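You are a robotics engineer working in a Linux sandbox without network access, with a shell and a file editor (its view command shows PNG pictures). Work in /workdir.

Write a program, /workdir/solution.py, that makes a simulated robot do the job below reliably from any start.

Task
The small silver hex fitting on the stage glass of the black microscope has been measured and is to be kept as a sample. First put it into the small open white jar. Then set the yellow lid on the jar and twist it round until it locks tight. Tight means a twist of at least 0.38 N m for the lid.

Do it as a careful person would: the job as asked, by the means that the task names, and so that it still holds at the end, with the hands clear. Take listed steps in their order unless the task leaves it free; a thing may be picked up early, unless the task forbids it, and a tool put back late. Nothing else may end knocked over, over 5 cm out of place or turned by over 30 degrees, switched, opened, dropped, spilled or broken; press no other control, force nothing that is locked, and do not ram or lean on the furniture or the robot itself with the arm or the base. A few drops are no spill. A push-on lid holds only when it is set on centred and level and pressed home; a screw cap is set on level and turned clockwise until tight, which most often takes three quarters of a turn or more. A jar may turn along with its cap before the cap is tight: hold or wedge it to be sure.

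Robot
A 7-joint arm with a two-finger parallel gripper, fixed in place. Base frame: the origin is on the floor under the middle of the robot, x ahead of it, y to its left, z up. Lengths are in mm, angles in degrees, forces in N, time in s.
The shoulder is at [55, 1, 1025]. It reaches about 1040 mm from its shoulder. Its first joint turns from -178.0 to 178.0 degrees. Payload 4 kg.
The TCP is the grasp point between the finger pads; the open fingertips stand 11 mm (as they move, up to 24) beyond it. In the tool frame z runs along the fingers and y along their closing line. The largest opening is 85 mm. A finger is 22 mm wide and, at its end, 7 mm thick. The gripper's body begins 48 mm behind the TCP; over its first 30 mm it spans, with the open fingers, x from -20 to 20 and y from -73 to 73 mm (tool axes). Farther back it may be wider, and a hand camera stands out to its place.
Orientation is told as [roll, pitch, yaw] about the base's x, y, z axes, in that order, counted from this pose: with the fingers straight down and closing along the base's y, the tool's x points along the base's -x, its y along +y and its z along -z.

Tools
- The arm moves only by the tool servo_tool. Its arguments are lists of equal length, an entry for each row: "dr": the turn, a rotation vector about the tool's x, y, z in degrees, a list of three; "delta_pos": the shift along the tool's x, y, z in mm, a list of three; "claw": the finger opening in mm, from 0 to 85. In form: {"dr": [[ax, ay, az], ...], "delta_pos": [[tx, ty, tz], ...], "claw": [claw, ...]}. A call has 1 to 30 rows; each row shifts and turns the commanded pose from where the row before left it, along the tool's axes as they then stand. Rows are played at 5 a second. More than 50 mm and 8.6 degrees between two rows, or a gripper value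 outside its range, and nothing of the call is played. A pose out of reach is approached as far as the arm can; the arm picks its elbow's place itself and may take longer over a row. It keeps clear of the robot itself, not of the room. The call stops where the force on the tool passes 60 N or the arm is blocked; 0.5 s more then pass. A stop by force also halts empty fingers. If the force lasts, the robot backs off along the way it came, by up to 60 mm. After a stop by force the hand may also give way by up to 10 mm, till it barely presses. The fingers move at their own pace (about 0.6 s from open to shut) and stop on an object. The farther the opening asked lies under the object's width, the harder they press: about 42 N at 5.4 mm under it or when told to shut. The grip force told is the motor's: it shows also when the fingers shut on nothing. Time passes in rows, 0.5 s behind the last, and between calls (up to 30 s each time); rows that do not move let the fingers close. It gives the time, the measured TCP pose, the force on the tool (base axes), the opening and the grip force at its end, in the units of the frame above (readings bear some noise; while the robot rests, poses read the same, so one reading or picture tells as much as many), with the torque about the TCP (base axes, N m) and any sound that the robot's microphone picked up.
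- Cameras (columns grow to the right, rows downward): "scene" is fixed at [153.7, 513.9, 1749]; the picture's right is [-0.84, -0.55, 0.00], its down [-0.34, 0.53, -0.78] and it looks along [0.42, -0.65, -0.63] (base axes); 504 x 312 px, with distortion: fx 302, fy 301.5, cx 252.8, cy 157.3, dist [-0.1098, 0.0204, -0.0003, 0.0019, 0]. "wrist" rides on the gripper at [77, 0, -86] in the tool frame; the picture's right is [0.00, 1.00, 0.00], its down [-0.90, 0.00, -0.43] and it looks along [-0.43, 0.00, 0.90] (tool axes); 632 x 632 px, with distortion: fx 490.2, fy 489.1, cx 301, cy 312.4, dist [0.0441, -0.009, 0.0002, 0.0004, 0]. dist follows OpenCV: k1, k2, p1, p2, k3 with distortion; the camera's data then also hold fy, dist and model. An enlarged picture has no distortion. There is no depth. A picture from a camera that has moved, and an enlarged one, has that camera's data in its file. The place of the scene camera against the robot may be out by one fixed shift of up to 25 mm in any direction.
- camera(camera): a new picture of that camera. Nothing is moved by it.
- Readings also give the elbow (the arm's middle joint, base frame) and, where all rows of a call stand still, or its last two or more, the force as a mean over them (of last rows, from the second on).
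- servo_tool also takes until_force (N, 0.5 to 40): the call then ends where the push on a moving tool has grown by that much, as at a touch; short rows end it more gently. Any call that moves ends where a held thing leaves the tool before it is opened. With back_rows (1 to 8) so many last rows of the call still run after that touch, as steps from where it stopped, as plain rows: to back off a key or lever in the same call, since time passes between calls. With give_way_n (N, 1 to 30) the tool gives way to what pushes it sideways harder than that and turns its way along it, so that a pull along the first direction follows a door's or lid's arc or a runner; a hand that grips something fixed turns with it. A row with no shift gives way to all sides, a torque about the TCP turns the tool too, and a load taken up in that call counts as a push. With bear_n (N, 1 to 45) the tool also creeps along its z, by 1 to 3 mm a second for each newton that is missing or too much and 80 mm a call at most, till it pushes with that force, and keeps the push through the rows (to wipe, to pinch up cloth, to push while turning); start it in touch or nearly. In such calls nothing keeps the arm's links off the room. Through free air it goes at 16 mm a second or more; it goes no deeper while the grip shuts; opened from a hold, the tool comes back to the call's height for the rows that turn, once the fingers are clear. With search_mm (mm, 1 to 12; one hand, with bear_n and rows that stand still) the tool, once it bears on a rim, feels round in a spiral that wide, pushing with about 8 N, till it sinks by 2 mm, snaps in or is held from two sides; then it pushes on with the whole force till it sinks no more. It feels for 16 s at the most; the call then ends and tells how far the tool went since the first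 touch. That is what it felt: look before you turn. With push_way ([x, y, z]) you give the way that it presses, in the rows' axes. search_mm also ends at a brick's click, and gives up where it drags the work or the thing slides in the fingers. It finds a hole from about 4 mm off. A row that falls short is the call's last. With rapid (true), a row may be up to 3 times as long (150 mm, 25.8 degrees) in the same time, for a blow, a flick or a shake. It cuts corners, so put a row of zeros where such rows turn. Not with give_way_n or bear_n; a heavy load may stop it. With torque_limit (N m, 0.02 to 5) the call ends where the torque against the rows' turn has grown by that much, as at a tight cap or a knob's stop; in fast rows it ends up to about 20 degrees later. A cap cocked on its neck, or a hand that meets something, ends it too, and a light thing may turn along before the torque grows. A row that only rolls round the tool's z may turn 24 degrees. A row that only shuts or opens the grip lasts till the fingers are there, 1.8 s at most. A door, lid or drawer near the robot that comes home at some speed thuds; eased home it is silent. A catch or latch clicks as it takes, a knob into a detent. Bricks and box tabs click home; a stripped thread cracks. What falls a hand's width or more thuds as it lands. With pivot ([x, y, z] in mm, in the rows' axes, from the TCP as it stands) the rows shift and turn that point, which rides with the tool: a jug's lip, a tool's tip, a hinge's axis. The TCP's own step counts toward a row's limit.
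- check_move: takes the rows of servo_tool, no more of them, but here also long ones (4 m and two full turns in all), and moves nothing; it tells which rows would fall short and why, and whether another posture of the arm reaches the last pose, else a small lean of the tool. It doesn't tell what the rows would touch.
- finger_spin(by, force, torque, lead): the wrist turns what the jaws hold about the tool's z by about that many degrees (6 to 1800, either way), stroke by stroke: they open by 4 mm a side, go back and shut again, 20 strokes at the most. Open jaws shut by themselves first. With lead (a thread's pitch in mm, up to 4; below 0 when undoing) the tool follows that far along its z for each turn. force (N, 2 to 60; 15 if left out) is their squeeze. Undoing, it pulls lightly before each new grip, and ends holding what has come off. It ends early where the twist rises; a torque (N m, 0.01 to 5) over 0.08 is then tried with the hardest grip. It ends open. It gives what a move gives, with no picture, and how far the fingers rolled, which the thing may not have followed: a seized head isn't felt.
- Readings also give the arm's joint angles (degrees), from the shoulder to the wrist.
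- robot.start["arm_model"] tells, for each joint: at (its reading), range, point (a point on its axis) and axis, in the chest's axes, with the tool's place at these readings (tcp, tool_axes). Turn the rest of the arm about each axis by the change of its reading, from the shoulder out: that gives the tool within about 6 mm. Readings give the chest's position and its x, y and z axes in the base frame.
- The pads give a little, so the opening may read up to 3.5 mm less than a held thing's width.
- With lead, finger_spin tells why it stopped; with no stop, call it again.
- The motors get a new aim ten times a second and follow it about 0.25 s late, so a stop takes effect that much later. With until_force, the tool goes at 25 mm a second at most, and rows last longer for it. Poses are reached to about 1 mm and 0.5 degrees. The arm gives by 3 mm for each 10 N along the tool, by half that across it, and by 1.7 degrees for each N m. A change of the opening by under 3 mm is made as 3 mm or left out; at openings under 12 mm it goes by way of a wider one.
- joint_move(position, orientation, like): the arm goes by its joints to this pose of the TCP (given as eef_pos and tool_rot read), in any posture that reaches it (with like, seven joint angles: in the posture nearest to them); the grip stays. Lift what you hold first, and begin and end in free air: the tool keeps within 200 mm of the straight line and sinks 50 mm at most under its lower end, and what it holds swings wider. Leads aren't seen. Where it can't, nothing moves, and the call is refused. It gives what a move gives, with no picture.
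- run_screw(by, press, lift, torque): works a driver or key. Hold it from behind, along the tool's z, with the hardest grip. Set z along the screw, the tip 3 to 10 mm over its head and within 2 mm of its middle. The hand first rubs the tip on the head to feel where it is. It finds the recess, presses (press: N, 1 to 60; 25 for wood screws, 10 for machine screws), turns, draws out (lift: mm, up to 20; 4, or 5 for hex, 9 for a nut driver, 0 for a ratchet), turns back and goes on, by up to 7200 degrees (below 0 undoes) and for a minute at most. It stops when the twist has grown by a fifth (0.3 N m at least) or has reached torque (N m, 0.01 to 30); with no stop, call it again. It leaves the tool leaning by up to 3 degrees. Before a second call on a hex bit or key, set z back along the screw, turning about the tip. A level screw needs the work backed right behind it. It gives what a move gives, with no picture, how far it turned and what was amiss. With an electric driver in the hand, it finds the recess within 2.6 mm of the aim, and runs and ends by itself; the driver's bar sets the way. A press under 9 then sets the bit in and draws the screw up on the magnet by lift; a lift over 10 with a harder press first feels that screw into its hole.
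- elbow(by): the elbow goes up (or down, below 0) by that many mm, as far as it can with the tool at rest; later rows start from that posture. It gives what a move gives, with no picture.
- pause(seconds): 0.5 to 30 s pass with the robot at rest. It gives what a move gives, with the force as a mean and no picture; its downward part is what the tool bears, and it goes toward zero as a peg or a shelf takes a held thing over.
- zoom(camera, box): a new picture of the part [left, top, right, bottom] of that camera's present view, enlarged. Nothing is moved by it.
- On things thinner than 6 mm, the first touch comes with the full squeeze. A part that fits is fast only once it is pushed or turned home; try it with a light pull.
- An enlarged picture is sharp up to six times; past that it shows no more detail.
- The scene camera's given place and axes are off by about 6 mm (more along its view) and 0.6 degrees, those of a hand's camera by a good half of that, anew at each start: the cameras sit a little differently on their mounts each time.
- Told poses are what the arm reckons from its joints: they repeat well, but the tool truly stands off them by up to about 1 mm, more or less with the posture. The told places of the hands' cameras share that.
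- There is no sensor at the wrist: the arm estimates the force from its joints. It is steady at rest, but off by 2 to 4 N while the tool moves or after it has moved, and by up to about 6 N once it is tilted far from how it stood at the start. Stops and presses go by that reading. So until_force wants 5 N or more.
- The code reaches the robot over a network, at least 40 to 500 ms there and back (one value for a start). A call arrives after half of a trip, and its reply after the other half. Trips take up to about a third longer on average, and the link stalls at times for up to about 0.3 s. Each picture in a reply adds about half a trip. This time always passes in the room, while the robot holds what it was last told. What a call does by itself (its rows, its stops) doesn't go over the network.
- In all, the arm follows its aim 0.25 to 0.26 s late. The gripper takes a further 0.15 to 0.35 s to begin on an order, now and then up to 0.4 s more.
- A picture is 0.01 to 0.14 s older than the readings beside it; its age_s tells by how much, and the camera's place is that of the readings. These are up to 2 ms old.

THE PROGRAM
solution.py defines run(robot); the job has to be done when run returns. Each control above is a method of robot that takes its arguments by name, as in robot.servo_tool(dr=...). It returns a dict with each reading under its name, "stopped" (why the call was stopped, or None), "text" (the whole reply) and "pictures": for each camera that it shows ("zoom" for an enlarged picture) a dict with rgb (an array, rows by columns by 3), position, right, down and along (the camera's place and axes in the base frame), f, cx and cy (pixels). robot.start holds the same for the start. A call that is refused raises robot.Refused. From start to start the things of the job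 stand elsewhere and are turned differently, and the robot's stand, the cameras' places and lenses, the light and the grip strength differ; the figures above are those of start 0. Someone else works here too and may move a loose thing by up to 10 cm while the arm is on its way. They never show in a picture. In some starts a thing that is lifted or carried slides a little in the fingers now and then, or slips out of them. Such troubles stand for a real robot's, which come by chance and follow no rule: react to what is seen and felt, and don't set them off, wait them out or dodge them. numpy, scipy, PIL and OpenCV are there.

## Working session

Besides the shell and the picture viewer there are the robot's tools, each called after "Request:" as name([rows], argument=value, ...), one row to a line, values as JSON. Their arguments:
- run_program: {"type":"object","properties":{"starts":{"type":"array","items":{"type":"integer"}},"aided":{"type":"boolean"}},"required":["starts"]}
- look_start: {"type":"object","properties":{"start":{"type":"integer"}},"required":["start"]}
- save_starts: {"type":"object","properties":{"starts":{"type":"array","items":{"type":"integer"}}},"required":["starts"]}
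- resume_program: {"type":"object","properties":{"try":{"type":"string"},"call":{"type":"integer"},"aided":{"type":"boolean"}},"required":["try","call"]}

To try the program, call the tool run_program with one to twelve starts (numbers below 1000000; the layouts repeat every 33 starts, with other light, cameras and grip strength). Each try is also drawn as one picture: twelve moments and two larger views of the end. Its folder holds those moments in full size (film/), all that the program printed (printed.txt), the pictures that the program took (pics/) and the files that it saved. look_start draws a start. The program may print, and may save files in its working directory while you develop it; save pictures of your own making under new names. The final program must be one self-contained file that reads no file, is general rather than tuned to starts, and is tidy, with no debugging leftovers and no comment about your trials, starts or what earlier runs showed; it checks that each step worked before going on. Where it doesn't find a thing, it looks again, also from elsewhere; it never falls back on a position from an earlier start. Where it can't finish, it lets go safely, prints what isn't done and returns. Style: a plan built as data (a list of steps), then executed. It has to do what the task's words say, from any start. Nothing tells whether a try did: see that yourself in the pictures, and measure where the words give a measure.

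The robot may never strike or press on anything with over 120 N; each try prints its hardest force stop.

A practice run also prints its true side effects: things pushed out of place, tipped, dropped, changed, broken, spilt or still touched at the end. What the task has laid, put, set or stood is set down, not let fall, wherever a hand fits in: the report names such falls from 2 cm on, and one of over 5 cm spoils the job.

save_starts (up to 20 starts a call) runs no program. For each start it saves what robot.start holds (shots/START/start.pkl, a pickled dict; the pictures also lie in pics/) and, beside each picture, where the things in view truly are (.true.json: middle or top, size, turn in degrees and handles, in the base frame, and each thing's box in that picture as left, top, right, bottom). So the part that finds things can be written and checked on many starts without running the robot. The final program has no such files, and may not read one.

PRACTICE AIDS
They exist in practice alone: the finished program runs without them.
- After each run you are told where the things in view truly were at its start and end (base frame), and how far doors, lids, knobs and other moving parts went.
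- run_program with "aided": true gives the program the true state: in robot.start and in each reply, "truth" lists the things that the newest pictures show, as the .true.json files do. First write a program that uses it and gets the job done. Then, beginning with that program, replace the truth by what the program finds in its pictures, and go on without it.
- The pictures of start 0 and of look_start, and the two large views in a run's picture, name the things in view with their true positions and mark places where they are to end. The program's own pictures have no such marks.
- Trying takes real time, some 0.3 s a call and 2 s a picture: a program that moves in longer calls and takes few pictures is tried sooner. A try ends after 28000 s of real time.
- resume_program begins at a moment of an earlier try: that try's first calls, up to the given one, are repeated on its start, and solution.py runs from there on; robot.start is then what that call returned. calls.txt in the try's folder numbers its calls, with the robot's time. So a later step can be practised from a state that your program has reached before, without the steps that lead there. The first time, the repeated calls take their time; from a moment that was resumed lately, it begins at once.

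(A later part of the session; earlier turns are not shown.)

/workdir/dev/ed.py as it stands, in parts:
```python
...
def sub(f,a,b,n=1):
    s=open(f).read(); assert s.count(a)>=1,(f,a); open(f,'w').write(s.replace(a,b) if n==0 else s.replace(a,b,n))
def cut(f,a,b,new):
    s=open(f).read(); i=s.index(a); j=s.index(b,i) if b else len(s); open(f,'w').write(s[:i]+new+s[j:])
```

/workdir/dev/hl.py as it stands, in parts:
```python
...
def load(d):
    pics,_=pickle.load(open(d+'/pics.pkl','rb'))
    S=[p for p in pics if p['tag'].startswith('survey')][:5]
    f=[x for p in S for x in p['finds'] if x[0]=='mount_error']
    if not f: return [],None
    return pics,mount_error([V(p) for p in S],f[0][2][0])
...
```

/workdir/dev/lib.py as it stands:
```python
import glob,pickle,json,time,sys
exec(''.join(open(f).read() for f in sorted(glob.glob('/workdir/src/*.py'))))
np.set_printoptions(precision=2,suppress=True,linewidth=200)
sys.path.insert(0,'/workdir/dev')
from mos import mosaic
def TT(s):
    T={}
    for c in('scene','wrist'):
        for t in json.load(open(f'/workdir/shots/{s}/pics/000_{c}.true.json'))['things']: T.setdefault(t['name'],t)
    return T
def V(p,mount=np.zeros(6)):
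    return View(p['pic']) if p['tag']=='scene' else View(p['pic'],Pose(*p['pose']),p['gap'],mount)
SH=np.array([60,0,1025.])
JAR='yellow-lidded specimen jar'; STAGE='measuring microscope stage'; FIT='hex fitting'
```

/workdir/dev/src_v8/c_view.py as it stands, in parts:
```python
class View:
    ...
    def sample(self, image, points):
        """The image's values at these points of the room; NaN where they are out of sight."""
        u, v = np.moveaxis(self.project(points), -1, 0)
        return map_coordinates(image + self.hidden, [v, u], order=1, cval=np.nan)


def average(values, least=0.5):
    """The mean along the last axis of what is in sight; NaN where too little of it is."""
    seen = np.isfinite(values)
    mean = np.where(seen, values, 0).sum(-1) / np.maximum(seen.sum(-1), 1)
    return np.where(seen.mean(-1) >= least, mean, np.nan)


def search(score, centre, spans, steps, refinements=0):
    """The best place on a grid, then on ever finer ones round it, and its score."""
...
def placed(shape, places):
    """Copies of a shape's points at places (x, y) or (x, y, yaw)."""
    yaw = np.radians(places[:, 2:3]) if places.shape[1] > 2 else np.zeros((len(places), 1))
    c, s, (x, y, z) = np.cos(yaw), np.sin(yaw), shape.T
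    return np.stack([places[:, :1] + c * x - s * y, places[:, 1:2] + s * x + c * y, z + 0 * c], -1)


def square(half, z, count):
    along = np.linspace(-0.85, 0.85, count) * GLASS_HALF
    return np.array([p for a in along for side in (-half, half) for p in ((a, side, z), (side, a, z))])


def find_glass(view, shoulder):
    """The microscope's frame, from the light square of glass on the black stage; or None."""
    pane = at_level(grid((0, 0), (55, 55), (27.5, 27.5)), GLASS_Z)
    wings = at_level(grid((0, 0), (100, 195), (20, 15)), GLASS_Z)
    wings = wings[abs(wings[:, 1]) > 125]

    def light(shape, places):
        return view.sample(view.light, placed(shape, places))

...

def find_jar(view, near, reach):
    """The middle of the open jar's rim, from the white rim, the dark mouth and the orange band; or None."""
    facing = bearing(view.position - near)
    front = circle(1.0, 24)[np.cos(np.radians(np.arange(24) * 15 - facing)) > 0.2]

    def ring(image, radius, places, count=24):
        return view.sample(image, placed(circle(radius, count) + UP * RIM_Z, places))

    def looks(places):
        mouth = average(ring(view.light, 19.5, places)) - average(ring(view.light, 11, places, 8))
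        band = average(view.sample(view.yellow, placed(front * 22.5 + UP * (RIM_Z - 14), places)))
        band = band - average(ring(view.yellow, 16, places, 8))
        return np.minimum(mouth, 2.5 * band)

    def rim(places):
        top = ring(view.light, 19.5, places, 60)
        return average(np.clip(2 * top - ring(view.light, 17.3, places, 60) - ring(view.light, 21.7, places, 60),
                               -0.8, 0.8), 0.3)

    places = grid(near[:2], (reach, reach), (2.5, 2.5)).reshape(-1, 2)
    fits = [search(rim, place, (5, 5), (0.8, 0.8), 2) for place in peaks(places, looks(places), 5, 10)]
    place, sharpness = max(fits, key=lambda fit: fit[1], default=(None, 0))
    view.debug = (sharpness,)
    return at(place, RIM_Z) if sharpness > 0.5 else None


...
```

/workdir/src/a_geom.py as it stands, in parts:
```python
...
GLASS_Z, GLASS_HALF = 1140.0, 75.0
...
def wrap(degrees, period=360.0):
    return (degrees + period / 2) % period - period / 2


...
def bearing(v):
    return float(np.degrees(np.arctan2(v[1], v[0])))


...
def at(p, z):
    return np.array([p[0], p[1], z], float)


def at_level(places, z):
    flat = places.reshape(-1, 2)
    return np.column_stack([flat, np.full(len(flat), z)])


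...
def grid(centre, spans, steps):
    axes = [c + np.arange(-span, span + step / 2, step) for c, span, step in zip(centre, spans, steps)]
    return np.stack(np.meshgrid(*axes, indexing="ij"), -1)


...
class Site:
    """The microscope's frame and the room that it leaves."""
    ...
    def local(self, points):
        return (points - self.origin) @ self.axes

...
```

```bash
cd /workdir && python dev/sum.py 086; python dev/tw.py 086; cat dev/pr.sh; grep -n "probe\|STEP twist" runs/086_start62/log.txt | cut -c1-200
```

```text
086_start35 fsmftpmtsrwtttB grip 39 fill 0.21 REL 45 32 +13 DONE | T 0.63 N m. | T 0.63 N m. | T 0.76 N m.
086_start55 fsmftptsrwtttB grip 39 fill 0.18 REL 118 104 +14 DONE | T 0.62 N m. | T 0.54 N m. | T 0.66 N m.
086_start62 fsmfftpfmftsrwttttB grip 35 fill 0.15 REL 33 0 +33 DONE | make room round the jar: the fingers did not shut on the jar | put the fitting into the jar: the jar is not where it was | T 0.53 N m. | twist the lid tight: the fingers do not stay on the lid's edge | T 0.53 N m. | T 0.56 N m.
086_start35 z [993.8] err [-0.1  1.3] REL [46, 32] moved [-3. -2.] sink 2.0
     T 10 18 24 29 56 43 | s -2 -2 -2 -2 3 18
086_start35 z [993.9] err [-0.3  1.5] REL [32, 32] moved [ 0. -1.] sink 1.1
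     T 11 20 24 28 52 65 | s -1 -1 -2 -2 1 9
086_start35 z [994.2] err [0.1 0.9] REL [32, 32] moved [-11.  -1.] sink 0.8
     T 10 18 24 28 51 60 | s -2 -2 -2 -3 -0 9
086_start55 z [993.6] err [-2.7 -0.9] REL [119, 106] moved [3. 0.] sink 2.0
     T 6 12 21 21 46 60 | s -3 -3 -3 -3 0 5
086_start55 z [993.3] err [-2.  -1.5] REL [106, 106] moved [2. 1.] sink 1.7
     T 8 10 13 17 37 52 | s -2 -3 -3 -4 -2 1
086_start55 z [993.9] err [-2.  -0.9] REL [106, 104] moved [-1. -2.] sink 1.2
     T 6 13 20 22 51 63 | s -2 -2 -2 -2 0 6
086_start62 z [994.6] err [-0.7  0.3] REL [33, 2] moved [ 6. -6.] sink 2.1
     T 4 4 16 22 47 49 | s -3 -1 1 2 6 12
086_start62 z [994.7] err [-0.1  1. ] REL [2] moved [0. 0.] sink 1.6
     T 0 8 12 18 | s -3 -3 -3 -3
086_start62 z [995.0] err [-0.2  0.3] REL [1, 1] moved [ 0. -0.] sink 1.1
     T 5 6 14 15 37 52 | s -3 -4 -4 -4 -2 4
086_start62 z [994.7] err [0.1 1.2] REL [1, 0] moved [ 1. -2.] sink 0.8
     T -1 5 12 13 33 52 | s -3 -4 -5 -6 -3 5
grep -E "^# probe|STEP|bore|feel<|: the |PIC.*tighten" $(ls -d runs/*$1 | tail -1)/log.txt | sed -E 's/fit\[[^]]*\]\S* //; s/ +/ /g; s/ F \[.*//; s/PIC.*\|//' | cut -c1-150
194:STEP twist the lid tight call 146
205:# probe [-6.3  3.1 10.2 16.4  3.9 -3.1  6.2 -0.7]
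207:# probe [-12.4   9.7  22.5  31.4   3.7  -1.4   6.5  -1.3]
209:# probe [-19.9  13.   29.   41.5  16.    0.7  14.2  -1.4]
211:# probe [-21.6  13.1  33.6  46.   22.1   1.8  17.2  -1.9]
213:# probe [-25.9  11.8  36.6  50.4  46.6   6.3  26.8  -2. ]
215:# probe [-22.1  10.2  34.6  46.2  49.4  11.5  22.6  -2.1]
224:STEP twist the lid tight call 166
235:# probe [-7.5  6.1 11.4 19.   0.5 -3.   3.6 -0.5]
237:# probe [-15.6   8.3  20.6  31.1   7.8  -3.3  14.3  -0.9]
239:# probe [-23.1  11.3  29.3  42.8  12.1  -3.3  22.4  -1.4]
241:# probe [-26.4  10.6  35.   48.8  17.5  -3.4  29.4  -1.6]
247:STEP twist the lid tight call 182
258:# probe [-9.6  5.1 13.8 20.   5.2 -3.   8.7 -0.5]
260:# probe [-16.6   9.2  23.1  32.3   6.5  -3.6  14.5  -0.7]
262:# probe [-24.8  10.6  31.7  43.9  13.8  -3.8  26.6  -0.9]
264:# probe [-25.1   9.7  35.6  46.7  14.7  -4.1  28.6  -1.1]
266:# probe [-34.4   7.3  41.1  56.1  37.2  -2.4  48.7  -0.8]
268:# probe [-31.    8.5  39.5  53.   52.3   4.4  40.7  -0.1]
277:STEP twist the lid tight call 202
287:# probe [-4.9  4.8 12.5 17.6 -1.1 -2.9  1.  -0.5]
289:# probe [-13.7   8.   22.6  31.1   4.7  -3.6  11.4  -0.7]
291:# probe [-22.3   8.4  30.2  42.2  11.8  -4.7  25.7  -0.8]
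293:# probe [-27.1   8.9  34.1  48.1  12.6  -5.6  33.2  -0.7]
295:# probe [-33.6   6.6  37.6  54.6  33.1  -3.3  48.3  -0.7]
297:# probe [-30.   10.3  39.5  54.2  52.    5.3  36.1   0. ]
```

```bash
cd /workdir && cat dev/tw2.py; ls -t dev | head -30; for r in 083 084; do grep -E "^# probe|bore" runs/${r}_start34/log.txt | sed -E 's/fit\[[^]]*\]\S* //; s/ +/ /g' | cut -c1-170 | head -50; done
```

```text
# tw2.py runs: twist estimators against the true turn of the lid
import sys,glob,re,numpy as np
rows=[]
def tw(h): return np.array([np.cos(np.radians(h)),np.sin(np.radians(h))])
for r in sys.argv[1:]:
  side={'082':47,'083':40,'084':47}.get(r,64 if int(r)<82 else 48)
  for d in sorted(glob.glob(f'/workdir/runs/{r}_start*')):
    L=open(d+'/log.txt').read().split('\n'); rel0=None
    yaw=[float(m[1]) for l in L for m in [re.search(r'find_glass \(array.*\), (?:np.float64\()?([-\d.]+)',l)] if m]; yaw=round(yaw[0]/45)*45 if yaw else 45
    for i in [i for i,l in enumerate(L) if l.startswith('STEP twist')]:
        j=next((k for k in range(i+1,len(L)) if L[k].startswith('STEP')),len(L))
        B=L[i:j]; rel=[int(m[1]) for l in B if 'PIC' in l and 'tighten' in l for m in [re.search(r'REL (-?\d+)',l)] if m][:2]
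        se=[np.array(m[1].split(),float) for l in B for m in [re.search(r'find_lid \[([^]]*)\]',l)] if m][:2]
        pr=[np.array(m[1].split(),float) for l in B for m in [re.search(r'# probe \[([^]]*)\]',l)] if m]
        if len(rel)<2 or len(se)<2 or not pr: continue
        if rel0 is None: rel0=rel[0]
        mv=(se[1]-se[0])[:2]@tw(yaw+90-side); f=pr[-1]; way=f[5]
        T=lambda w: -f[:2]@tw(90-side-np.degrees(w/23.5))*23.5/1000
        rows.append((int(r),int(d.split('start')[1]),(rel0-rel[1]+180)%360-180,(rel[0]-rel[1]+180)%360-180,way,mv,T(0),T(way),T(way-mv),T((way-mv)/2),T((way-mv+2.5)/2),T(np.clip(way-mv,0,5))))
R=np.array(rows); np.set_printoptions(precision=3,suppress=True,linewidth=200)
for name,sel in (('adv',R[:,3]>=2),('still',R[:,3]<2),('adv new',(R[:,3]>=2)&(R[:,0]>83)),('still new',(R[:,3]<2)&(R[:,0]>83))):
    S=R[sel]; e=S[:,6:]-(0.095+0.027*S[:,2:3]); print(name,len(S),'bias',e.mean(0),'sd',e.std(0),'corr',np.array([np.corrcoef(S[:,2],S[:,k])[0,1] for k in range(6,12)]))
print(R[R[:,0]>83].round(2))
mock.py
tw2.py
state.py
x.py
xs.py
xt.py
pr.sh
src_v8
slips.py
reach.py
z1.py
st.py
src_v7
err2.py
err.py
tw.py
fev.py
fit2.py
fset.pkl
fset.py
fov.py
fshow.py
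holds.py
sum.py
harness.py
y0.py
y3.py
y2.py
y1.py
src_v6
# probe [-12.6 2. 16.8 20.3 12.9 -2.1 15.3 -0.4]
# probe [-24.7 6.7 29.3 38.2 20.5 -2. 25.2 -0.6]
# probe [-34.2 9.3 39.3 52.3 28.5 -2. 34.9 -1. ]
# probe [-33.7 7.8 39.6 51.9 28.9 -2.5 36.9 -1.2]
# probe [-36.6 7.9 40.4 54.5 32. -2.7 41.1 -1.1]
# probe [-36.1 7.7 38. 52.4 31.7 -2.7 40.7 -0.7]
# probe [-36. 6.9 35. 50.2 35.9 -1.9 42. -0.6]
# probe [-39.9 8.7 35.8 53.9 41.6 -0.8 44.5 -0.1]
# probe [-40.4 8.7 33.3 52.8 47.3 0.5 45.3 0.2]
# probe [-39.9 10.2 33.9 53. 52.4 2.9 41.9 0.1]
The lid bore a twist of 0.47 N m.
# probe [-14. 4.3 15.9 21.5 10.4 -2.1 13.3 0. ]
# probe [-23.9 6.6 27.7 37.1 20.4 -1.8 24.4 -0.4]
# probe [-33.8 10. 38. 51.7 26.9 -1.8 32.9 -0.6]
# probe [-33.9 8.8 40. 53. 30.5 -1.5 35.4 -0.7]
# probe [-36. 9.7 40.9 55.2 34. -0.9 36.9 -0.6]
# probe [-34.4 9. 38.5 52.3 37.9 0.6 35.8 -0.6]
# probe [-36.4 12.5 35.3 52.2 45. 3.6 32.4 0. ]
# probe [-36.2 11.5 34.2 51.1 54.8 6.4 34. 0. ]
# probe [-38.9 12.2 34.9 53.7 63.4 7.8 36.8 -0.2]
The lid bore a twist of 0.55 N m.
# probe [-9.7 4.8 16.7 20.3 7.1 -1.8 9. -0.6]
# probe [-19.8 8.1 27. 35. 20.7 -0.3 21.2 -0.8]
# probe [-26.8 11.5 38.5 48.7 29.7 0.8 27.7 -1.3]
# probe [-26.8 10.3 40.4 50. 32.5 1.2 29.5 -1.5]
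# probe [-25.1 13.9 40.6 49.9 49.1 11.8 20.9 -2.1]
The lid bore a twist of 0.49 N m.
# probe [-11.8 6.9 15.4 20.3 7.2 -1.6 9.3 -0.5]
# probe [-19.9 8.1 27.9 35.1 19.8 -0.8 21.3 -0.7]
# probe [-27.7 11.2 39.1 49.1 30.3 0.3 29.6 -1.1]
# probe [-26.4 10.7 40.4 49.3 32.3 1.6 28.4 -1.3]
# probe [-34.2 11.5 45.5 58.1 60.6 7. 40.3 -1.2]
The lid bore a twist of 0.61 N m.
# probe [-12.8 4.7 16. 21.7 12.1 -1.9 14.5 -0.7]
# probe [-22.6 7.2 29. 38.1 23.8 -1.7 27.3 -1.1]
# probe [-28.9 9.1 38.6 49.8 30.6 -1.7 35.1 -1.3]
# probe [-30. 9.1 43.3 54.1 32.2 -1.8 37. -1.5]
# probe [-34.7 6.4 41.6 55.2 54.1 1.7 49.3 -1.2]
The lid bore a twist of 0.54 N m.
```

```bash
cd /workdir && sed -n 160,246p runs/086_start62/log.txt | cut -c1-210
```

```text
117 t275 servo grip<release<run_lid_down [443.2 222.1 980.1] h-98.6 t0.1 r-0.1 F [-1.9  1.3  0.5] Tz 0.02 g 61.6 0.0 q [  22   22  -11   92    4   66 -133] 
118 t276 servo roll<run_lid_down<action [443.5 221.5 980.4] h-80.7 t0.2 r-0.1 F [-2.2 -0.1  1. ] Tz 0.21 g 61.6 0.0 q [  20   22  -14   92    6   66 -116] 
119 t277 servo move<settle<run_lid_down [445.6 223.1 983.3] h-80.9 t0.2 r-0.1 F [-1.3 -0.2  0.2] Tz -0.24 g 61.6 0.1 q [  20   23  -14   91    6   67 -116] 
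120 t279 servo grip<take<run_lid_down [446.  223.2 982.2] h-80.8 t0.4 r0.3 F [-1.6 -1.9  1.6] Tz -0.16 g 46.8 34.8 q [  20   23  -14   90    6   68 -116] 
121 t281 servo roll<run_lid_down<action [446.9 223.2 981.9] h-115.9 t0.1 r0.1 F [-1.5  1.  14.3] Tz -0.06 g 46.8 34.9 q [  26   22   -6   91    2   67 -148] 
122 t283 servo unload<release<run_lid_down [446.4 223.1 982.1] h-116.2 t0.1 r-0.1 F [0.1 0.1 6.1] Tz 0.04 g 46.8 34.8 q [  26   22   -6   91    2   67 -148] 
123 t284 servo unload<release<run_lid_down [445.1 223.  982.5] h-116.0 t0.1 r0.1 F [-1.3  1.5  1.1] Tz -0.03 g 46.8 34.7 q [  26   22   -6   91    2   67 -148] 
124 t285 servo grip<release<run_lid_down [445.3 223.1 982.9] h-116.0 t0.1 r-0.0 F [-1.3  1.5  1. ] Tz -0.03 g 62.0 0.0 q [  26   22   -6   91    2   67 -148] 
125 t287 servo move<run_lid_down<action [ 445.5  223.5 1053.4] h-116.0 t0.1 r-0.0 F [-0.3  1.2  1.8] Tz -0.12 g 62.0 0.0 q [  26   19   -5   82    2   79 -148] 
STEP wedge the jar call 125
126 t290 servo grip<carry_jar<wedge_jar [ 445.5  223.4 1053.3] h-116.0 t0.1 r0.1 F [-0.4  1.3  1.6] Tz -0.12 g 62.0 0.0 q [  26   19   -5   82    2   79 -148] 
127 t292 joint swing<swing_to<go [ 445.7  223.6 1123.8] h-116.0 t0.1 r-0.0 F [-2.1  0.9  2.9] Tz -0.07 g 62.0 0.1 q [  30   18    0   70    0   91 -146] 
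128 t304 joint swing<swing_to<go [ 430.   190.5 1085. ] h63.3 t29.8 r0.1 F [-1.6  0.7  2.2] Tz -0.16 g 62.0 0.1 q [  5   1  -4 106 -28  58  66] 
129 t306 servo rest<carry_jar<wedge_jar [ 430.1  190.4 1085. ] h63.2 t29.8 r0.0 F [-1.6  0.6  2.3] Tz -0.16 g 62.0 0.1 q [  5   1  -4 106 -28  58  66] 
130 PIC 22 carry_jar<wedge_jar<action | fit[440, 228, 933]y-37t0 jar[445, 222, 943]y-119t0 lid[445, 222, 968]y-86t0 REL 33
    find_lid [445.4 222.4 968.5] [0.8, 0.64] 0.0s
131 t309 servo move<carry_jar<wedge_jar [ 429.9  189.5 1033.8] h63.3 t30.2 r-0.3 F [-1.3  0.3  1.9] Tz 0.17 g 62.0 0.1 q [  5   4  -5 114 -32  49  72] 
132 t311 servo rest<carry_jar<wedge_jar [ 429.9  189.6 1034.1] h63.3 t30.2 r-0.3 F [-1.1  0.3  1.9] Tz 0.19 g 62.0 0.1 q [  5   4  -5 114 -32  49  72] 
133 PIC 23 carry_jar<wedge_jar<action | fit[440, 228, 933]y-37t0 jar[445, 222, 943]y-119t0 lid[445, 222, 968]y-86t0 REL 33
    find_lid [445.5 222.3 968.5] [0.8, 0.67] 0.0s
134 t315 servo move<settle<carry_jar [442.6 216.3 982.6] h63.2 t30.0 r0.2 F [-0.8  0.   2. ] Tz 0.08 g 62.0 0.1 q [ 11  10  -3 117 -37  38  76] 
135 t317 servo grip<take<carry_jar [442.7 216.2 982.8] h63.2 t30.0 r0.2 F [-0.8  0.   2.1] Tz 0.09 g 46.8 35.2 q [ 11  10  -3 117 -37  38  75] 
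136 t318 servo move<carry_jar<wedge_jar [442.8 216.2 994.6] h63.2 t30.0 r0.2 F [-0.3 -1.1  0.2] Tz 0.03 g 46.8 34.9 q [ 11   9  -3 116 -35  40  73] 
137 t324 servo move<carry_jar<wedge_jar [561.6 -64.5 994.6] h57.3 t29.9 r0.1 F [0.9 1.7 1.2] Tz 0.06 g 46.8 35.1 q [-15  25  14  92 -40  66 103] 
138 t326 servo feel<lower_jar<wedge_jar [561.4 -64.6 982.5] h57.3 t29.9 r0.1 F [-0.6 -1.1  4.3] Tz 0.1 g 46.8 34.8 q [-15  26  15  93 -41  65 105] stopped in row 8: the force on the tool changed by as much as w
139 t327 servo move<wedge_jar<action [561.3 -64.7 986.4] h57.3 t29.8 r0.1 F [0.4 0.2 0.8] Tz 0.01 g 46.8 34.3 q [-14  26  15  93 -41  66 104] 
140 t330 servo feel<wedge_jar<action [572.4 -53.4 985. ] h57.2 t29.7 r-0.0 F [-1.5 -0.8  0.5] Tz 0.11 g 46.8 34.7 q [-13  27  15  92 -41  65 102] stopped in row 11: the force on the tool changed by as much as w
141 t333 servo feel<lower_jar<set_jar_down [573.2 -53.2 982.4] h57.2 t30.0 r0.2 F [-1.5  0.9  1.5] Tz -0.07 g 46.8 34.2 q [-14  27  15  92 -41  64 103] stopped in row 6: the force on the tool changed by as much
142 t334 servo grip<release<set_jar_down [571.9 -53.2 982.3] h57.2 t30.0 r0.2 F [-2.8  1.5  1.9] Tz -0.22 g 62.0 0.1 q [-14  27  15  92 -41  64 103] 
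143 t336 servo move<set_jar_down<wedge_jar [ 555.6  -78.8 1034.4] h57.2 t30.0 r0.2 F [-1.2 -1.7  1.6] Tz 0.03 g 62.0 0.1 q [-16  23  16  88 -38  73 101] 
144 t337 servo rest<set_jar_down<wedge_jar [ 555.8  -78.6 1034. ] h57.2 t30.0 r0.2 F [-1.2 -1.6  1.6] Tz 0.02 g 62.0 0.1 q [-16  23  16  88 -38  73 101] 
145 PIC 24 set_jar_down<wedge_jar<action | fit[570, -41, 933]y-43t0 jar[576, -47, 943]y-125t0 lid[576, -47, 968]y-92t0 REL 33
    find_lid [575.8 -47.6 968.5] [0.8, 0.66] 0.0s
146 t339 servo move<set_jar_down<wedge_jar [ 555.7  -78.6 1084.4] h57.2 t30.0 r0.2 F [-1.7  0.4  1.8] Tz -0.06 g 62.0 0.0 q [-16  21  16  81 -36  80  96] 
STEP twist the lid tight call 146
147 t340 servo grip<tighten_lid<action [ 555.7  -78.5 1084. ] h57.2 t30.0 r0.2 F [-1.8  0.4  1.7] Tz -0.07 g 62.0 0.0 q [-16  21  16  81 -36  80  96] 
148 t348 joint swing<swing_to<go [ 504.4  -46.6 1044.2] h-37.2 t34.9 r-20.9 F [-2.8 -0.4  2.4] Tz 0.03 g 62.0 0.2 q [ -3  -1   5 119  -6  28 -30] 
149 t349 servo rest<tighten_lid<action [ 504.4  -46.6 1044.2] h-37.2 t34.9 r-20.9 F [-2.6 -0.4  2.4] Tz 0.02 g 62.0 0.0 q [ -3  -1   5 119  -6  28 -30] 
150 PIC 25 tighten_lid<action | fit[570, -41, 933]y-43t0 jar[576, -47, 943]y-125t0 lid[576, -47, 968]y-92t0 REL 33
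    find_lid [575.8 -47.2 968.5] [0.8, 0.52] 0.0s
151 t352 servo grip<touch_edge<tighten_lid [ 504.5  -46.6 1044.3] h-37.2 t34.9 r-20.9 F [-2.7 -0.4  2.4] Tz 0.03 g 0.0 27.6 q [ -3  -1   5 119  -6  28 -30] 
152 t355 servo move<settle<touch_edge [ 538.1  -47.7 1002.4] h-37.2 t35.2 r-21.5 F [-3.8 -0.9  2.1] Tz 0.06 g 0.0 28.5 q [ -4   7   4 120 -12  19 -24] 
153 t356 servo rest<touch_edge<tighten_lid [ 538.1  -47.7 1002.7] h-37.2 t35.2 r-21.5 F [-3.8 -0.8  2. ] Tz 0.06 g 0.0 28.0 q [ -4   7   4 120 -12  19 -24] 
154 t359 servo feel<touch_edge<tighten_lid [538.9 -48.  994.6] h-37.2 t35.2 r-21.5 F [-3.9 -3.1  2.2] Tz 0.25 g 0.0 28.1 q [ -8   8   0 120 -11  17 -25] stopped in row 8: the force on the tool changed by as muc
155 t360 servo twist<tighten_lid<action [541.3 -48.7 993.9] h-37.4 t35.7 r-21.7 F [-10.4  -3.3  12.2] Tz 0.08 g 0.0 25.0 q [ -8   8   0 121 -11  16 -26] 
# probe [-6.3  3.1 10.2 16.4  3.9 -3.1  6.2 -0.7]
156 t362 servo twist<tighten_lid<action [542.8 -47.1 993.3] h-37.4 t36.0 r-21.8 F [-19.4  -3.   24.5] Tz -0.13 g 0.0 24.8 q [ -7   8   0 121 -10  15 -27] 
# probe [-12.4   9.7  22.5  31.4   3.7  -1.4   6.5  -1.3]
157 t363 servo twist<tighten_lid<action [544.  -45.  993.2] h-37.5 t36.3 r-21.9 F [-27.   -5.9  31. ] Tz -0.05 g 0.0 25.2 q [ -6   8   2 121  -9  15 -28] 
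# probe [-19.9  13.   29.   41.5  16.    0.7  14.2  -1.4]
158 t364 servo twist<tighten_lid<action [544.6 -44.  992.7] h-37.6 t36.7 r-22.1 F [-28.3  -7.1  35.6] Tz -0.31 g 0.0 24.5 q [ -4   8   2 121  -9  14 -29] 
# probe [-21.6  13.1  33.6  46.   22.1   1.8  17.2  -1.9]
159 t366 servo twist<tighten_lid<action [546.2 -39.5 992.6] h-37.8 t36.9 r-22.0 F [-30.4 -11.1  38.6] Tz -0.16 g 0.0 24.4 q [  0   8   6 121  -6  14 -33] 
# probe [-25.9  11.8  36.6  50.4  46.6   6.3  26.8  -2. ]
160 t367 servo twist<tighten_lid<action [547.2 -34.4 992.5] h-37.8 t36.9 r-22.0 F [-26.6  -9.5  36.6] Tz -0.38 g 0.0 24.9 q [  2   8   7 121  -5  13 -34] 
# probe [-22.1  10.2  34.6  46.2  49.4  11.5  22.6  -2.1]
161 t369 servo unload<tighten_lid<action [543.3 -29.8 992.6] h-37.1 t36.0 r-21.8 F [-6.1  1.   8.9] Tz 0.06 g 0.0 27.7 q [  0   8   4 121  -7  15 -32] 
162 t370 servo unload<tighten_lid<action [541.8 -30.5 992.9] h-37.2 t35.7 r-21.7 F [-1.  -2.4  5. ] Tz 0.08 g 0.0 28.5 q [ -1   8   4 121  -7  16 -32] 
163 t372 servo move<tighten_lid<action [ 504.8  -27.7 1038.4] h-37.3 t35.2 r-21.4 F [-3.   0.1 -0.5] Tz -0.04 g 0.0 28.3 q [  1  -1   5 120  -3  26 -36] 
164 t374 servo grip<tighten_lid<action [ 505.   -27.8 1038.3] h-37.3 t35.2 r-21.4 F [-3.   0.2 -0.4] Tz -0.05 g 59.5 0.1 q [  1  -1   5 120  -3  26 -36] 
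165 t375 servo rest<tighten_lid<action [ 505.   -27.8 1038.3] h-37.3 t35.2 r-21.4 F [-3.1  0.1 -0.2] Tz -0.05 g 59.5 0.0 q [  1  -1   5 120  -3  26 -36] 
166 PIC 26 tighten_lid<action | fit[577, -47, 933]y-46t0 jar[581, -54, 943]y-128t0 lid[581, -54, 968]y-126t0 REL 2
    find_lid [581.3 -53.2 968.5] [0.8, 0.52] 0.0s
The lid bore a twist of 0.53 N m.
STEP twist the lid tight call 166
167 t377 joint swing<swing_to<go [ 509.2  -51.9 1044.4] h-37.3 t35.1 r-21.4 F [-2.5  0.6  1.8] Tz -0.15 g 59.5 0.1 q [ -1   0   8 119  -9  27 -27] 
168 t379 servo rest<tighten_lid<action [ 509.3  -51.8 1044.8] h-37.3 t35.2 r-21.4 F [-2.7  0.6  1.2] Tz -0.11 g 59.5 0.1 q [ -1  -1   8 119  -9  27 -27] 
169 PIC 27 tighten_lid<action | fit[577, -47, 933]y-46t0 jar[581, -54, 943]y-128t0 lid[581, -54, 968]y-126t0 REL 2
    find_lid [581.4 -53.5 968.5] [0.8, 0.52] 0.0s
170 t381 servo grip<touch_edge<tighten_lid [ 509.3  -51.8 1044.7] h-37.3 t35.2 r-21.4 F [-2.7  0.6  1.1] Tz -0.11 g 0.0 26.9 q [ -1  -1   8 119  -9  27 -27] 
171 t384 servo move<settle<touch_edge [ 544.5  -54.8 1001.3] h-37.4 t34.6 r-20.7 F [-3.7  0.6  0.8] Tz -0.06 g 0.0 27.1 q [ -2   8   8 118 -12  20 -23] 
172 t386 servo move<settle<touch_edge [ 544.7  -53.9 1002.8] h-37.3 t35.1 r-21.0 F [-4.2  0.5  1.7] Tz -0.16 g 0.0 26.4 q [ -2   8   7 119 -13  19 -23] 
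173 t387 servo rest<touch_edge<tighten_lid [ 544.6  -53.9 1002.8] h-37.3 t35.1 r-21.0 F [-4.2  0.5  1.7] Tz -0.16 g 0.0 26.9 q [ -2   8   7 119 -13  19 -23] 
174 t390 servo feel<touch_edge<tighten_lid [544.8 -54.1 994.7] h-37.1 t35.5 r-21.2 F [-4.1  0.4  3.6] Tz -0.04 g 0.0 27.0 q [ -3   8   6 120 -15  17 -21] stopped in row 9: the force on the tool changed by as mu
175 t391 servo twist<tighten_lid<action [546.6 -54.7 994.2] h-37.3 t35.4 r-21.4 F [-13.8  -0.6  13.1] Tz -0.17 g 0.0 25.2 q [ -3   9   6 120 -15  17 -21] 
# probe [-7.5  6.1 11.4 19.   0.5 -3.   3.6 -0.5]
176 t392 servo twist<tighten_lid<action [547.5 -55.  993.8] h-37.5 t35.8 r-21.5 F [-21.1  -4.8  22.3] Tz 0.0 g 0.0 25.1 q [ -3   9   6 120 -15  16 -22] 
# probe [-15.6   8.3  20.6  31.1   7.8  -3.3  14.3  -0.9]
177 t394 servo twist<tighten_lid<action [548.2 -55.1 993.3] h-37.7 t36.2 r-21.7 F [-28.5  -7.9  31. ] Tz -0.01 g 0.0 25.2 q [ -2   9   7 120 -15  15 -22] 
# probe [-23.1  11.3  29.3  42.8  12.1  -3.3  22.4  -1.4]
178 t395 servo twist<tighten_lid<action [548.5 -55.2 993.1] h-37.8 t36.5 r-21.8 F [-30.3 -10.8  36.7] Tz 0.03 g 0.0 24.6 q [ -2   9   7 120 -14  15 -22] 
# probe [-26.4  10.6  35.   48.8  17.5  -3.4  29.4  -1.6]
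179 t396 servo twist<tighten_lid<action [549.5 -55.  994.7] h-38.1 t36.9 r-21.8 F [-5.9 -0.4  6. ] Tz -0.09 g 0.0 24.7 q [  0   8   9 121 -13  14 -25] stops so far: 1, the hardest at 60 N stopped in row 3: the 
twist the lid tight: the fingers do not stay on the lid's edge
180 t398 servo unload<recover [547.5 -54.  995.2] h-38.0 t36.8 r-21.7 F [-3.6  0.2  2.4] Tz -0.14 g 0.0 26.8 q [  1   8   9 121 -13  14 -25] stops so far: 1, the hardest at 60 N
181 t399 servo recover [547.5 -54.2 995.3] h-38.0 t36.8 r-21.7 F [-3.6  0.2  2.4] Tz -0.15 g 0.0 27.7 q [  1   8   9 121 -13  15 -25] stops so far: 1, the hardest at 60 N
182 t403 servo back_off<recover [ 518.2  -52.8 1046.1] h-38.0 t36.9 r-21.8 F [-4.5 -1.9  0.8] Tz 0.24 g 0.0 26.7 q [  3   0  11 119  -4  24 -33] stops so far: 1, the hardest at 60 N
```

```bash
cd /workdir && grep -n "find_glass\|mount_error" runs/086_start62/log.txt | cut -c1-200; grep -n "lamp dial turns" -o -r runs/08*/printed.txt | head -3; ls runs/086_start62; python dev/err.py 086
```

```text
7:    find_glass (array([698.1,   1. ,   0. ]), np.float64(45.4)) [0.49, 0.39, 0.35, 0.16] 0.6s
11:    find_glass (array([728.3,  32.4,   0. ]), np.float64(45.2)) [0.44, 0.6, 0.17, 0.45] 0.5s
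29:    mount_error [ 2.3  2.3 -1.9 -0.3  0.4  0.1] [10.0, 1535.0, 0.21, 0.19, 0.08, -0.13, 0.29, -1.0] 2.3s
65:    find_glass None [0.18, 0.6] 0.5s
calls.txt
film
film.png
log.txt
pics
pics.pkl
printed.txt
solution.py
states.pkl
086_start35 23 along -0.7±0.6 across 0.1±0.5 max 1.9 mount [-4.6  0.9  1.2  0.2 -0.   0.3]
086_start55 21 along -0.8±1.0 across 0.4±0.6 max 2.2 mount [-1.9  0.1  0.2  0.1  0.4  0.2]
086_start62 24 along 0.0±0.6 across 0.3±0.5 max 1.9 mount [ 2.3  2.3 -1.9 -0.3  0.4  0.1]
```

```bash
cd /workdir && cat dev/lib.py dev/ed.py dev/err.py; ls runs | awk -F_ '{print $1}' | uniq -c | tail -22 | tr '\n' ' '
```

```text
import glob,pickle,json,time,sys
exec(''.join(open(f).read() for f in sorted(glob.glob('/workdir/src/*.py'))))
np.set_printoptions(precision=2,suppress=True,linewidth=200)
sys.path.insert(0,'/workdir/dev')
from mos import mosaic
def TT(s):
    T={}
    for c in('scene','wrist'):
        for t in json.load(open(f'/workdir/shots/{s}/pics/000_{c}.true.json'))['things']: T.setdefault(t['name'],t)
    return T
def V(p,mount=np.zeros(6)):
    return View(p['pic']) if p['tag']=='scene' else View(p['pic'],Pose(*p['pose']),p['gap'],mount)
SH=np.array([60,0,1025.])
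JAR='yellow-lidded specimen jar'; STAGE='measuring microscope stage'; FIT='hex fitting'
A,B,C,D=['/workdir/src/'+f for f in ('a_geom.py','b_arm.py','c_view.py','d_job.py')]
def sub(f,a,b,n=1):
    s=open(f).read(); assert s.count(a)>=1,(f,a); open(f,'w').write(s.replace(a,b) if n==0 else s.replace(a,b,n))
def cut(f,a,b,new):
    s=open(f).read(); i=s.index(a); j=s.index(b,i) if b else len(s); open(f,'w').write(s[:i]+new+s[j:])
# err.py runs : vision error per try (along heading, across) for jar/lid finds, and the mount that fits the truth
exec(open('/workdir/dev/lib.py').read())
for r in sys.argv[1:]:
  for d in sorted(glob.glob(f'/workdir/runs/{r}_start*'),key=lambda d:int(d.split('start')[1])):
    try: P=pickle.load(open(d+'/pics.pkl','rb'))[0]
    except Exception as e: continue
    E=[];obs=[]
    for p in P:
        if not p['truth']: continue
        T={t['name']:np.array(t['centre'],float) for t in p['truth']}
        for n,res,a in p['finds']:
            if res is None or n not in('find_jar','find_lid','find_fitting') or 'survey' in p['tag'] or 'seek' in p['tag']: continue
            k={'find_jar':JAR,'find_lid':'lid','find_fitting':FIT}[n]
            if k not in T: continue
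            res=res[0] if n=='find_fitting' else res
            e=(res-T[k])[:2]; h=heading_of(p['pose'][1])
            if np.linalg.norm(e)>12: continue
            E.append((e@toward(h)[:2],e@toward(h+90)[:2],tilt_of(p['pose'][1])))
            v=V(p,p['mount']); obs.append((v,v.project(res),at(T[k],res[2])))
    if len(E)<5: continue
    E=np.array(E); m=P[-1]['mount']
    print(d.split('/')[-1],len(E),'along %.1f±%.1f across %.1f±%.1f max %.1f'%(E[:,0].mean(),E[:,0].std(),E[:,1].mean(),E[:,1].std(),np.hypot(E[:,0],E[:,1]).max()),'mount',m.round(1))
      6 065       6 066       3 067       6 068       1 069       6 070       8 071       1 072       1 073       6 074       8 075       1 076       7 077       6 078       6 079       1 080       1 081       1 082       1 083       1 084       6 085       3 086 
```

```bash
cd /workdir && cp -r src dev/src_v9 && python - <<'E'
exec(open('dev/ed.py').read())
cut(C,'def find_glass(view, shoulder):','def find_jar(', '''def fit_glass(view, near, reach, turn):
    """The place (x, y, yaw) about this one where the edges of the stage glass show best, or None."""
    def edges(width):
        def score(places):
            inside, outside = (view.sample(view.light, placed(square(GLASS_HALF + out, GLASS_Z, 12), places))
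                               for out in (-width, width))
            return average(np.clip(inside - outside, -0.6, 0.6), 0.7)
        return score

    place, _ = search(edges(8), near, (reach, reach, turn), (4, 4, 3))
    place, sharpness = search(edges(2.5), place, (8, 8, 4), (1.6, 1.6, 1), 2)
    view.debug = (sharpness,)
    return place if sharpness > 0.33 else None


def find_glass(view, shoulder):
    """The microscope's frame, from the light square of glass on the black stage; or None."""
    pane = at_level(grid((0, 0), (55, 55), (27.5, 27.5)), GLASS_Z)
    wings = at_level(grid((0, 0), (100, 195), (20, 15)), GLASS_Z)
    wings = wings[abs(wings[:, 1]) > 125]

    def light(shape, places):
        return view.sample(view.light, placed(shape, places))

    def contrast(places):
        glass, black = light(pane, places), light(square(97, GLASS_Z, 6), places)
        spread = sum(average(abs(part - average(part)[:, None])) for part in (glass, black))
        return average(glass, 0.7) - average(black, 0.7) - 1.5 * spread

    place, score = search(contrast, (*shoulder[:2], 0), (1000, 1000, 30), (20, 20, 30))
    place = fit_glass(view, place, 28, 45) if score > 0.25 else None
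    if place is None:
        return None
    ahead = bearing(at(place, 0) - shoulder)
    ways = np.array([(*place[:2], ahead + wrap(place[2] + turn - ahead, 180)) for turn in (0, 90)])
    tone = np.nanmedian(light(square(97, GLASS_Z, 6), ways))
    unlike_stage = np.nan_to_num(average(np.minimum(abs(light(wings, ways) - tone), 0.7), 0.2), nan=0.3)
    way = ways[np.argmin(unlike_stage + 0.004 * abs(ways[:, 2] - ahead))]
    return Site(way[:2], way[2])


''')
E
cat > dev/g1.py <<'E'
exec(open('/workdir/dev/lib.py').read())
rows=[]
for d in sorted(glob.glob('/workdir/runs/07[4-9]_start*')+glob.glob('/workdir/runs/08[56]_start*')):
    try: P,T=pickle.load(open(d+'/pics.pkl','rb'))
    except Exception: continue
    if STAGE not in T or not P[0]['tag'].startswith('find_micro'): continue
    true=np.array(T[STAGE]['centre'][:2],float); m=P[-1]['mount']
    ov=[p for p in P if p['tag'].startswith('find_micro')][-1]
    f=[r for n,r,a in ov['finds'] if n=='find_glass'][-1]
    s=Site(*f); e=lambda p:(s.local(at(p,0))-s.local(at(true,0)))[:2].round(1)
    a=fit_glass(V(ov,m),(*f[0][:2],f[1]),16,3)
    out=[e(f[0]),round(wrap(f[1],45),1),e(a),round(wrap(a[2],45),1)]
    for p in P:
        fg=[r for n,r,a_ in p['finds'] if n=='find_glass']
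        if fg and 'seek' in p['tag']:
            v=V(p,m); b=fit_glass(v,a,16,3); out+=['| old',None if fg[0] is None else e(fg[0][0]),'new',None if b is None else (e(b),round(wrap(b[2],45),1)),round(v.debug[0],2)]
            break
    print(d.split('/')[-1],*out)
E
python dev/g1.py 2>&1 | sed 's/np.float64//g; s/array//g'
```

```text
074_start12 [-3.9  2.2] 1.0 [-2.4 -1.8] -0.0 | old [-1.6  0.3] new (([-1.5, -1.3]), (0.3)) 0.6
074_start13 [ 2.3 -1.3] -0.8 [-1.7  1. ] 0.0 | old [-2.5 -0.9] new (([-2.6, -1. ]), (0.1)) 0.6
074_start14 [2.4 0.9] 0.2 [-0.2 -0.1] 0.2 | old [-0.9 -0.6] new (([-1. ,  1.9]), (0.3)) 0.6
074_start15 [4.9 2.6] -0.3 [-0.1 -0.2] -0.1 | old [-1.4 -0.9] new (([-1.4,  0.9]), (-0.0)) 0.6
074_start2 [-4.6 -0.3] 0.1 [-6.3  3.6] -0.3 | old [-3.1  3.2] new (([-3.1,  3.2]), (-0.1)) 0.6
074_start8 [ 8.4 -7.3] -0.0 [ 1.3 -1. ] 0.1 | old [-0.8 -0.9] new (([-0.8, -1. ]), (0.2)) 0.6
075_start14 [2.8 0.3] 0.0 [ 0.1 -0.2] 0.3 | old [-0.9 -0.6] new (([-1. , -0.5]), (0.1)) 0.6
075_start16 [ 2.9 -1. ] 0.2 [ 2. -2.] 0.0 | old [-0.5 -1. ] new (([-0.4, -1.5]), (-0.3)) 0.6
075_start17 [2.5 0.3] 0.9 [-0.2  1.2] -1.3 | old [-2.3 -1. ] new (([-2.5, -1. ]), (0.2)) 0.6
075_start18 [2.9 4.2] 0.3 [0.6 0.5] 0.3 | old [-0.9 -0.2] new (([-0.9, -0.1]), (0.0)) 0.6
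075_start19 [8.7 2.5] 0.3 [4.1 0.5] 0.3 | old [-0.8 -0.9] new (([-0.8, -0.9]), (0.0)) 0.6
075_start20 [ 4.3 -3.3] 0.2 [ 4.3 -3.1] 0.1
075_start21 [-0.1  4.8] 0.0 [-2.2  2.2] -1.0 | old [2.2 2.5] new (([2.1, 2.4]), (0.0)) 0.57
075_start22 [-0.8  5.3] -0.4 [ 2.9 -1. ] -0.8
077_start19 [8.8 2. ] 0.6 [ 2.7 -0.2] 0.7 | old [-0.9 -1.1] new (([-1.3, -1. ]), (0.0)) 0.6
077_start20 [ 4.5 -3.8] -0.1 [ 0.2 -0.2] 0.2 | old [-1.2 -0.7] new (([-1.3, -0.7]), (0.6)) 0.6
077_start22 [-1.   5.2] -0.3 [ 2.5 -0.9] -0.7 | old [2.9 1.1] new (([3., 1.]), (0.0)) 0.58
077_start23 [ 9.3 -1.9] -0.2 [0.2 1.9] 0.7 | old [-2.2 -1.4] new (([-2.2, -1.4]), (0.2)) 0.6
077_start24 [ 3.8 -5.9] -0.4 [ 1.3 -1.3] -0.4 | old [-1.7 -1.8] new (([-1.8, -1.8]), (0.1)) 0.6
077_start25 [-3.6  2.3] -0.2 [-0.7  3. ] -0.2 | old [-1.9 -1.4] new (([-1.6, -1.5]), (-0.3)) 0.6
077_start26 [-1.1  3.3] -0.3 [-0.3 -0.3] -0.0 | old [-0.9 -0.9] new (([-0.9, -0.9]), (-0.0)) 0.6
078_start27 [ 4.7 -0.4] -0.2 [0.7 0.8] -0.7 | old [-1.3 -1.3] new (([-1.3, -1.4]), (-0.1)) 0.58
078_start28 [-4.3 -2.4] -0.9 [-0.6 -1.8] -0.2 | old [-1.6 -1.6] new (([-1.2, -1.9]), (-0.2)) 0.6
078_start29 [ 0.1 -3.8] 0.1 [-1.2  1.3] 0.3 | old None new (([0.6, 0.1]), (-0.3)) 0.59
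078_start30 [ 3. -3.] -0.0 [-0.8 -0.4] -0.0 | old [-1.4 -0.7] new (([-1.4, -0.8]), (0.1)) 0.6
078_start31 [0.4 0.1] -0.1 [-1.6 -0.5] 0.0 | old [-1.7 -0.8] new (([-1.7, -0.8]), (0.2)) 0.6
078_start32 [1.9 2. ] -0.3 [ 0.2 -1.1] 0.2 | old [-1.6 -0.9] new (([-1.6, -0.8]), (0.0)) 0.6
079_start28 [-4.  -3.6] -0.6 [-1.  -1.6] -0.2 | old [-1.8 -1.9] new (([-1.6, -2. ]), (-0.2)) 0.6
079_start31 [ 0.3 -1.6] 0.0 [-1.8  0.3] 0.1 | old [-1.7 -0.8] new (([-1.7, -0.9]), (0.1)) 0.6
079_start33 [4.  1.6] 0.2 [ 0.4 -1. ] -0.1 | old [-1.  -0.3] new (([-0.9, -0.2]), (0.0)) 0.6
079_start34 [-1.3 -2.8] -0.3 [0.9 0.7] -0.1 | old [-0.3  0.8] new (([-0.3,  0.9]), (0.1)) 0.6
079_start36 [2.4 1.6] -1.0 [ 2.  -0.6] 0.3 | old [1.6 0. ] new (([1.6, 0. ]), (-1.0)) 0.58
079_start37 [ 0.1 -1.7] 0.2 [-0.7 -1.8] -0.1 | old [-1.9 -1.5] new (([-1.9, -1.5]), (-0.0)) 0.6
085_start35 [ 7.1 -3.9] 0.1 [-0.1  0.3] -0.0 | old [-1.5 -0.1] new (([-1.5, -0.1]), (-0.0)) 0.6
085_start37 [ 0.1 -1.5] 0.3 [-0.9 -1.8] 0.1 | old [-2.2 -1.7] new (([-2.2, -1.7]), (0.0)) 0.6
085_start38 [-0.   0.5] 0.3 [-1.5 -0.3] -0.2 | old [-2.  0.] new (([-2. , -0.1]), (0.0)) 0.6
085_start40 [-4.4 -3.6] 0.1 [-0.7 -1.4] 0.2 | old [-0.2 -0.3] new (([-0.2, -0.7]), (0.2)) 0.6
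085_start55 [-3.5  2.1] 0.2 [0.6 3.7] -0.8 | old [-1.4  0.2] new (([1.5, 0.7]), (0.9)) 0.6
085_start62 [-2.3  7.9] 0.0 [0.3 1. ] 0.0 | old None new (([0.9, 1.6]), (-1.3)) 0.6
086_start35 [ 6.6 -3.7] 0.1 [-0.9  0.4] -0.1 | old [-1.5 -0.1] new (([-1.4, -0. ]), (-0.1)) 0.6
086_start55 [-1.9  1.9] 0.3 [0.  1.6] 0.3 | old [0.7 0.2] new (([1.5, 0.4]), (0.7)) 0.6
086_start62 [-2.3  8.6] 0.2 [-0.7  1.2] 0.6 | old None new (([0.2, 1.7]), (-1.3)) 0.6
```

```bash
cd /workdir && python - <<'E'
exec(open('dev/ed.py').read())
sub(C,'''            return average(np.clip(inside - outside, -0.6, 0.6), 0.7)
''','''            return average(np.clip(inside - outside, -0.6, 0.6), 0.8)
''')
sub(C,'''    place, sharpness = search(edges(2.5), place, (8, 8, 4), (1.6, 1.6, 1), 2)
    view.debug = (sharpness,)
    return place if sharpness > 0.33 else None
''','''    place, sharpness = search(edges(2.5), place, (8, 8, 4), (1.6, 1.6, 1), 1)
    view.debug = (sharpness,)
    return search(edges(0.8), place, (2.4, 2.4, 1.5), (0.8, 0.8, 0.5))[0] if sharpness > 0.33 else None
''')
E
python dev/g1.py 2>&1 | sed 's/np.float64//g; s/array//g' | cut -c1-140 | awk 'NR%2==0'
```

```text
074_start13 [ 2.3 -1.3] -0.8 [-0.9  0.8] 0.2 | old [-2.5 -0.9] new (([-0.6,  0.5]), (-0.1)) 0.6
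074_start15 [4.9 2.6] -0.3 [-0.7  1.8] 0.2 | old [-1.4 -0.9] new (([-0.2,  1. ]), (-0.2)) 0.6
074_start8 [ 8.4 -7.3] -0.0 [1.5 1. ] -0.0 | old [-0.8 -0.9] new (([1.2, 0.7]), (-0.0)) 0.6
075_start16 [ 2.9 -1. ] 0.2 [ 2.1 -0.2] -0.1 | old [-0.5 -1. ] new (([0.3, 0.1]), (0.1)) 0.6
075_start18 [2.9 4.2] 0.3 [1.6 1.5] 0.0 | old [-0.9 -0.2] new (([0.8, 1.8]), (0.0)) 0.6
075_start20 [ 4.3 -3.3] 0.2 [ 5.  -4.1] -0.1
075_start22 [-0.8  5.3] -0.4 [2.7 0.3] -0.4
077_start20 [ 4.5 -3.8] -0.1 [0.8 0.4] -0.3 | old [-1.2 -0.7] new (([-0.2,  0.2]), (-0.1)) 0.59
077_start23 [ 9.3 -1.9] -0.2 [-0.6  1. ] -0.1 | old [-2.2 -1.4] new (([-0.3,  0.2]), (0.3)) 0.6
077_start25 [-3.6  2.3] -0.2 [-2.1  2.7] -0.4 | old [-1.9 -1.4] new (([-0.9,  0.5]), (-0.4)) 0.6
078_start27 [ 4.7 -0.4] -0.2 [0.5 0.2] -0.1 | old [-1.3 -1.3] new (([0.2, 0.4]), (-0.1)) 0.58
078_start29 [ 0.1 -3.8] 0.1 [0.1 0.7] -0.1 | old None new (([-0.3,  0.3]), (-0.1)) 0.59
078_start31 [0.4 0.1] -0.1 [-0.6  1.4] -0.1 | old [-1.7 -0.8] new (([0.2, 1.2]), (-0.1)) 0.6
079_start28 [-4.  -3.6] -0.6 [-0.   0.4] -0.2 | old [-1.8 -1.9] new (([ 0.3, -0.4]), (-0.2)) 0.6
079_start33 [4.  1.6] 0.2 [0.8 0.8] 0.1 | old [-1.  -0.3] new (([1. , 0.6]), (-0.3)) 0.6
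079_start36 [2.4 1.6] -1.0 [0.6 0.5] 0.0 | old [1.6 0. ] new (([0.6, 1.1]), (0.0)) 0.58
085_start35 [ 7.1 -3.9] 0.1 [0.4 2.1] 0.1 | old [-1.5 -0.1] new (([0.4, 2.1]), (0.1)) 0.6
085_start38 [-0.   0.5] 0.3 [0.3 1.3] 0.0 | old [-2.  0.] new (([-0. ,  1.6]), (0.0)) 0.6
085_start55 [-3.5  2.1] 0.2 [-0.6  3.1] 0.1 | old [-1.4  0.2] new (([0.5, 2. ]), (-0.1)) 0.6
086_start35 [ 6.6 -3.7] 0.1 [0.2 2.3] -0.2 | old [-1.5 -0.1] new (([0.7, 1.8]), (-0.2)) 0.6
086_start62 [-2.3  8.6] 0.2 [0.1 0.1] 0.1 | old None new (([1.1, 1.4]), (0.1)) 0.6
```

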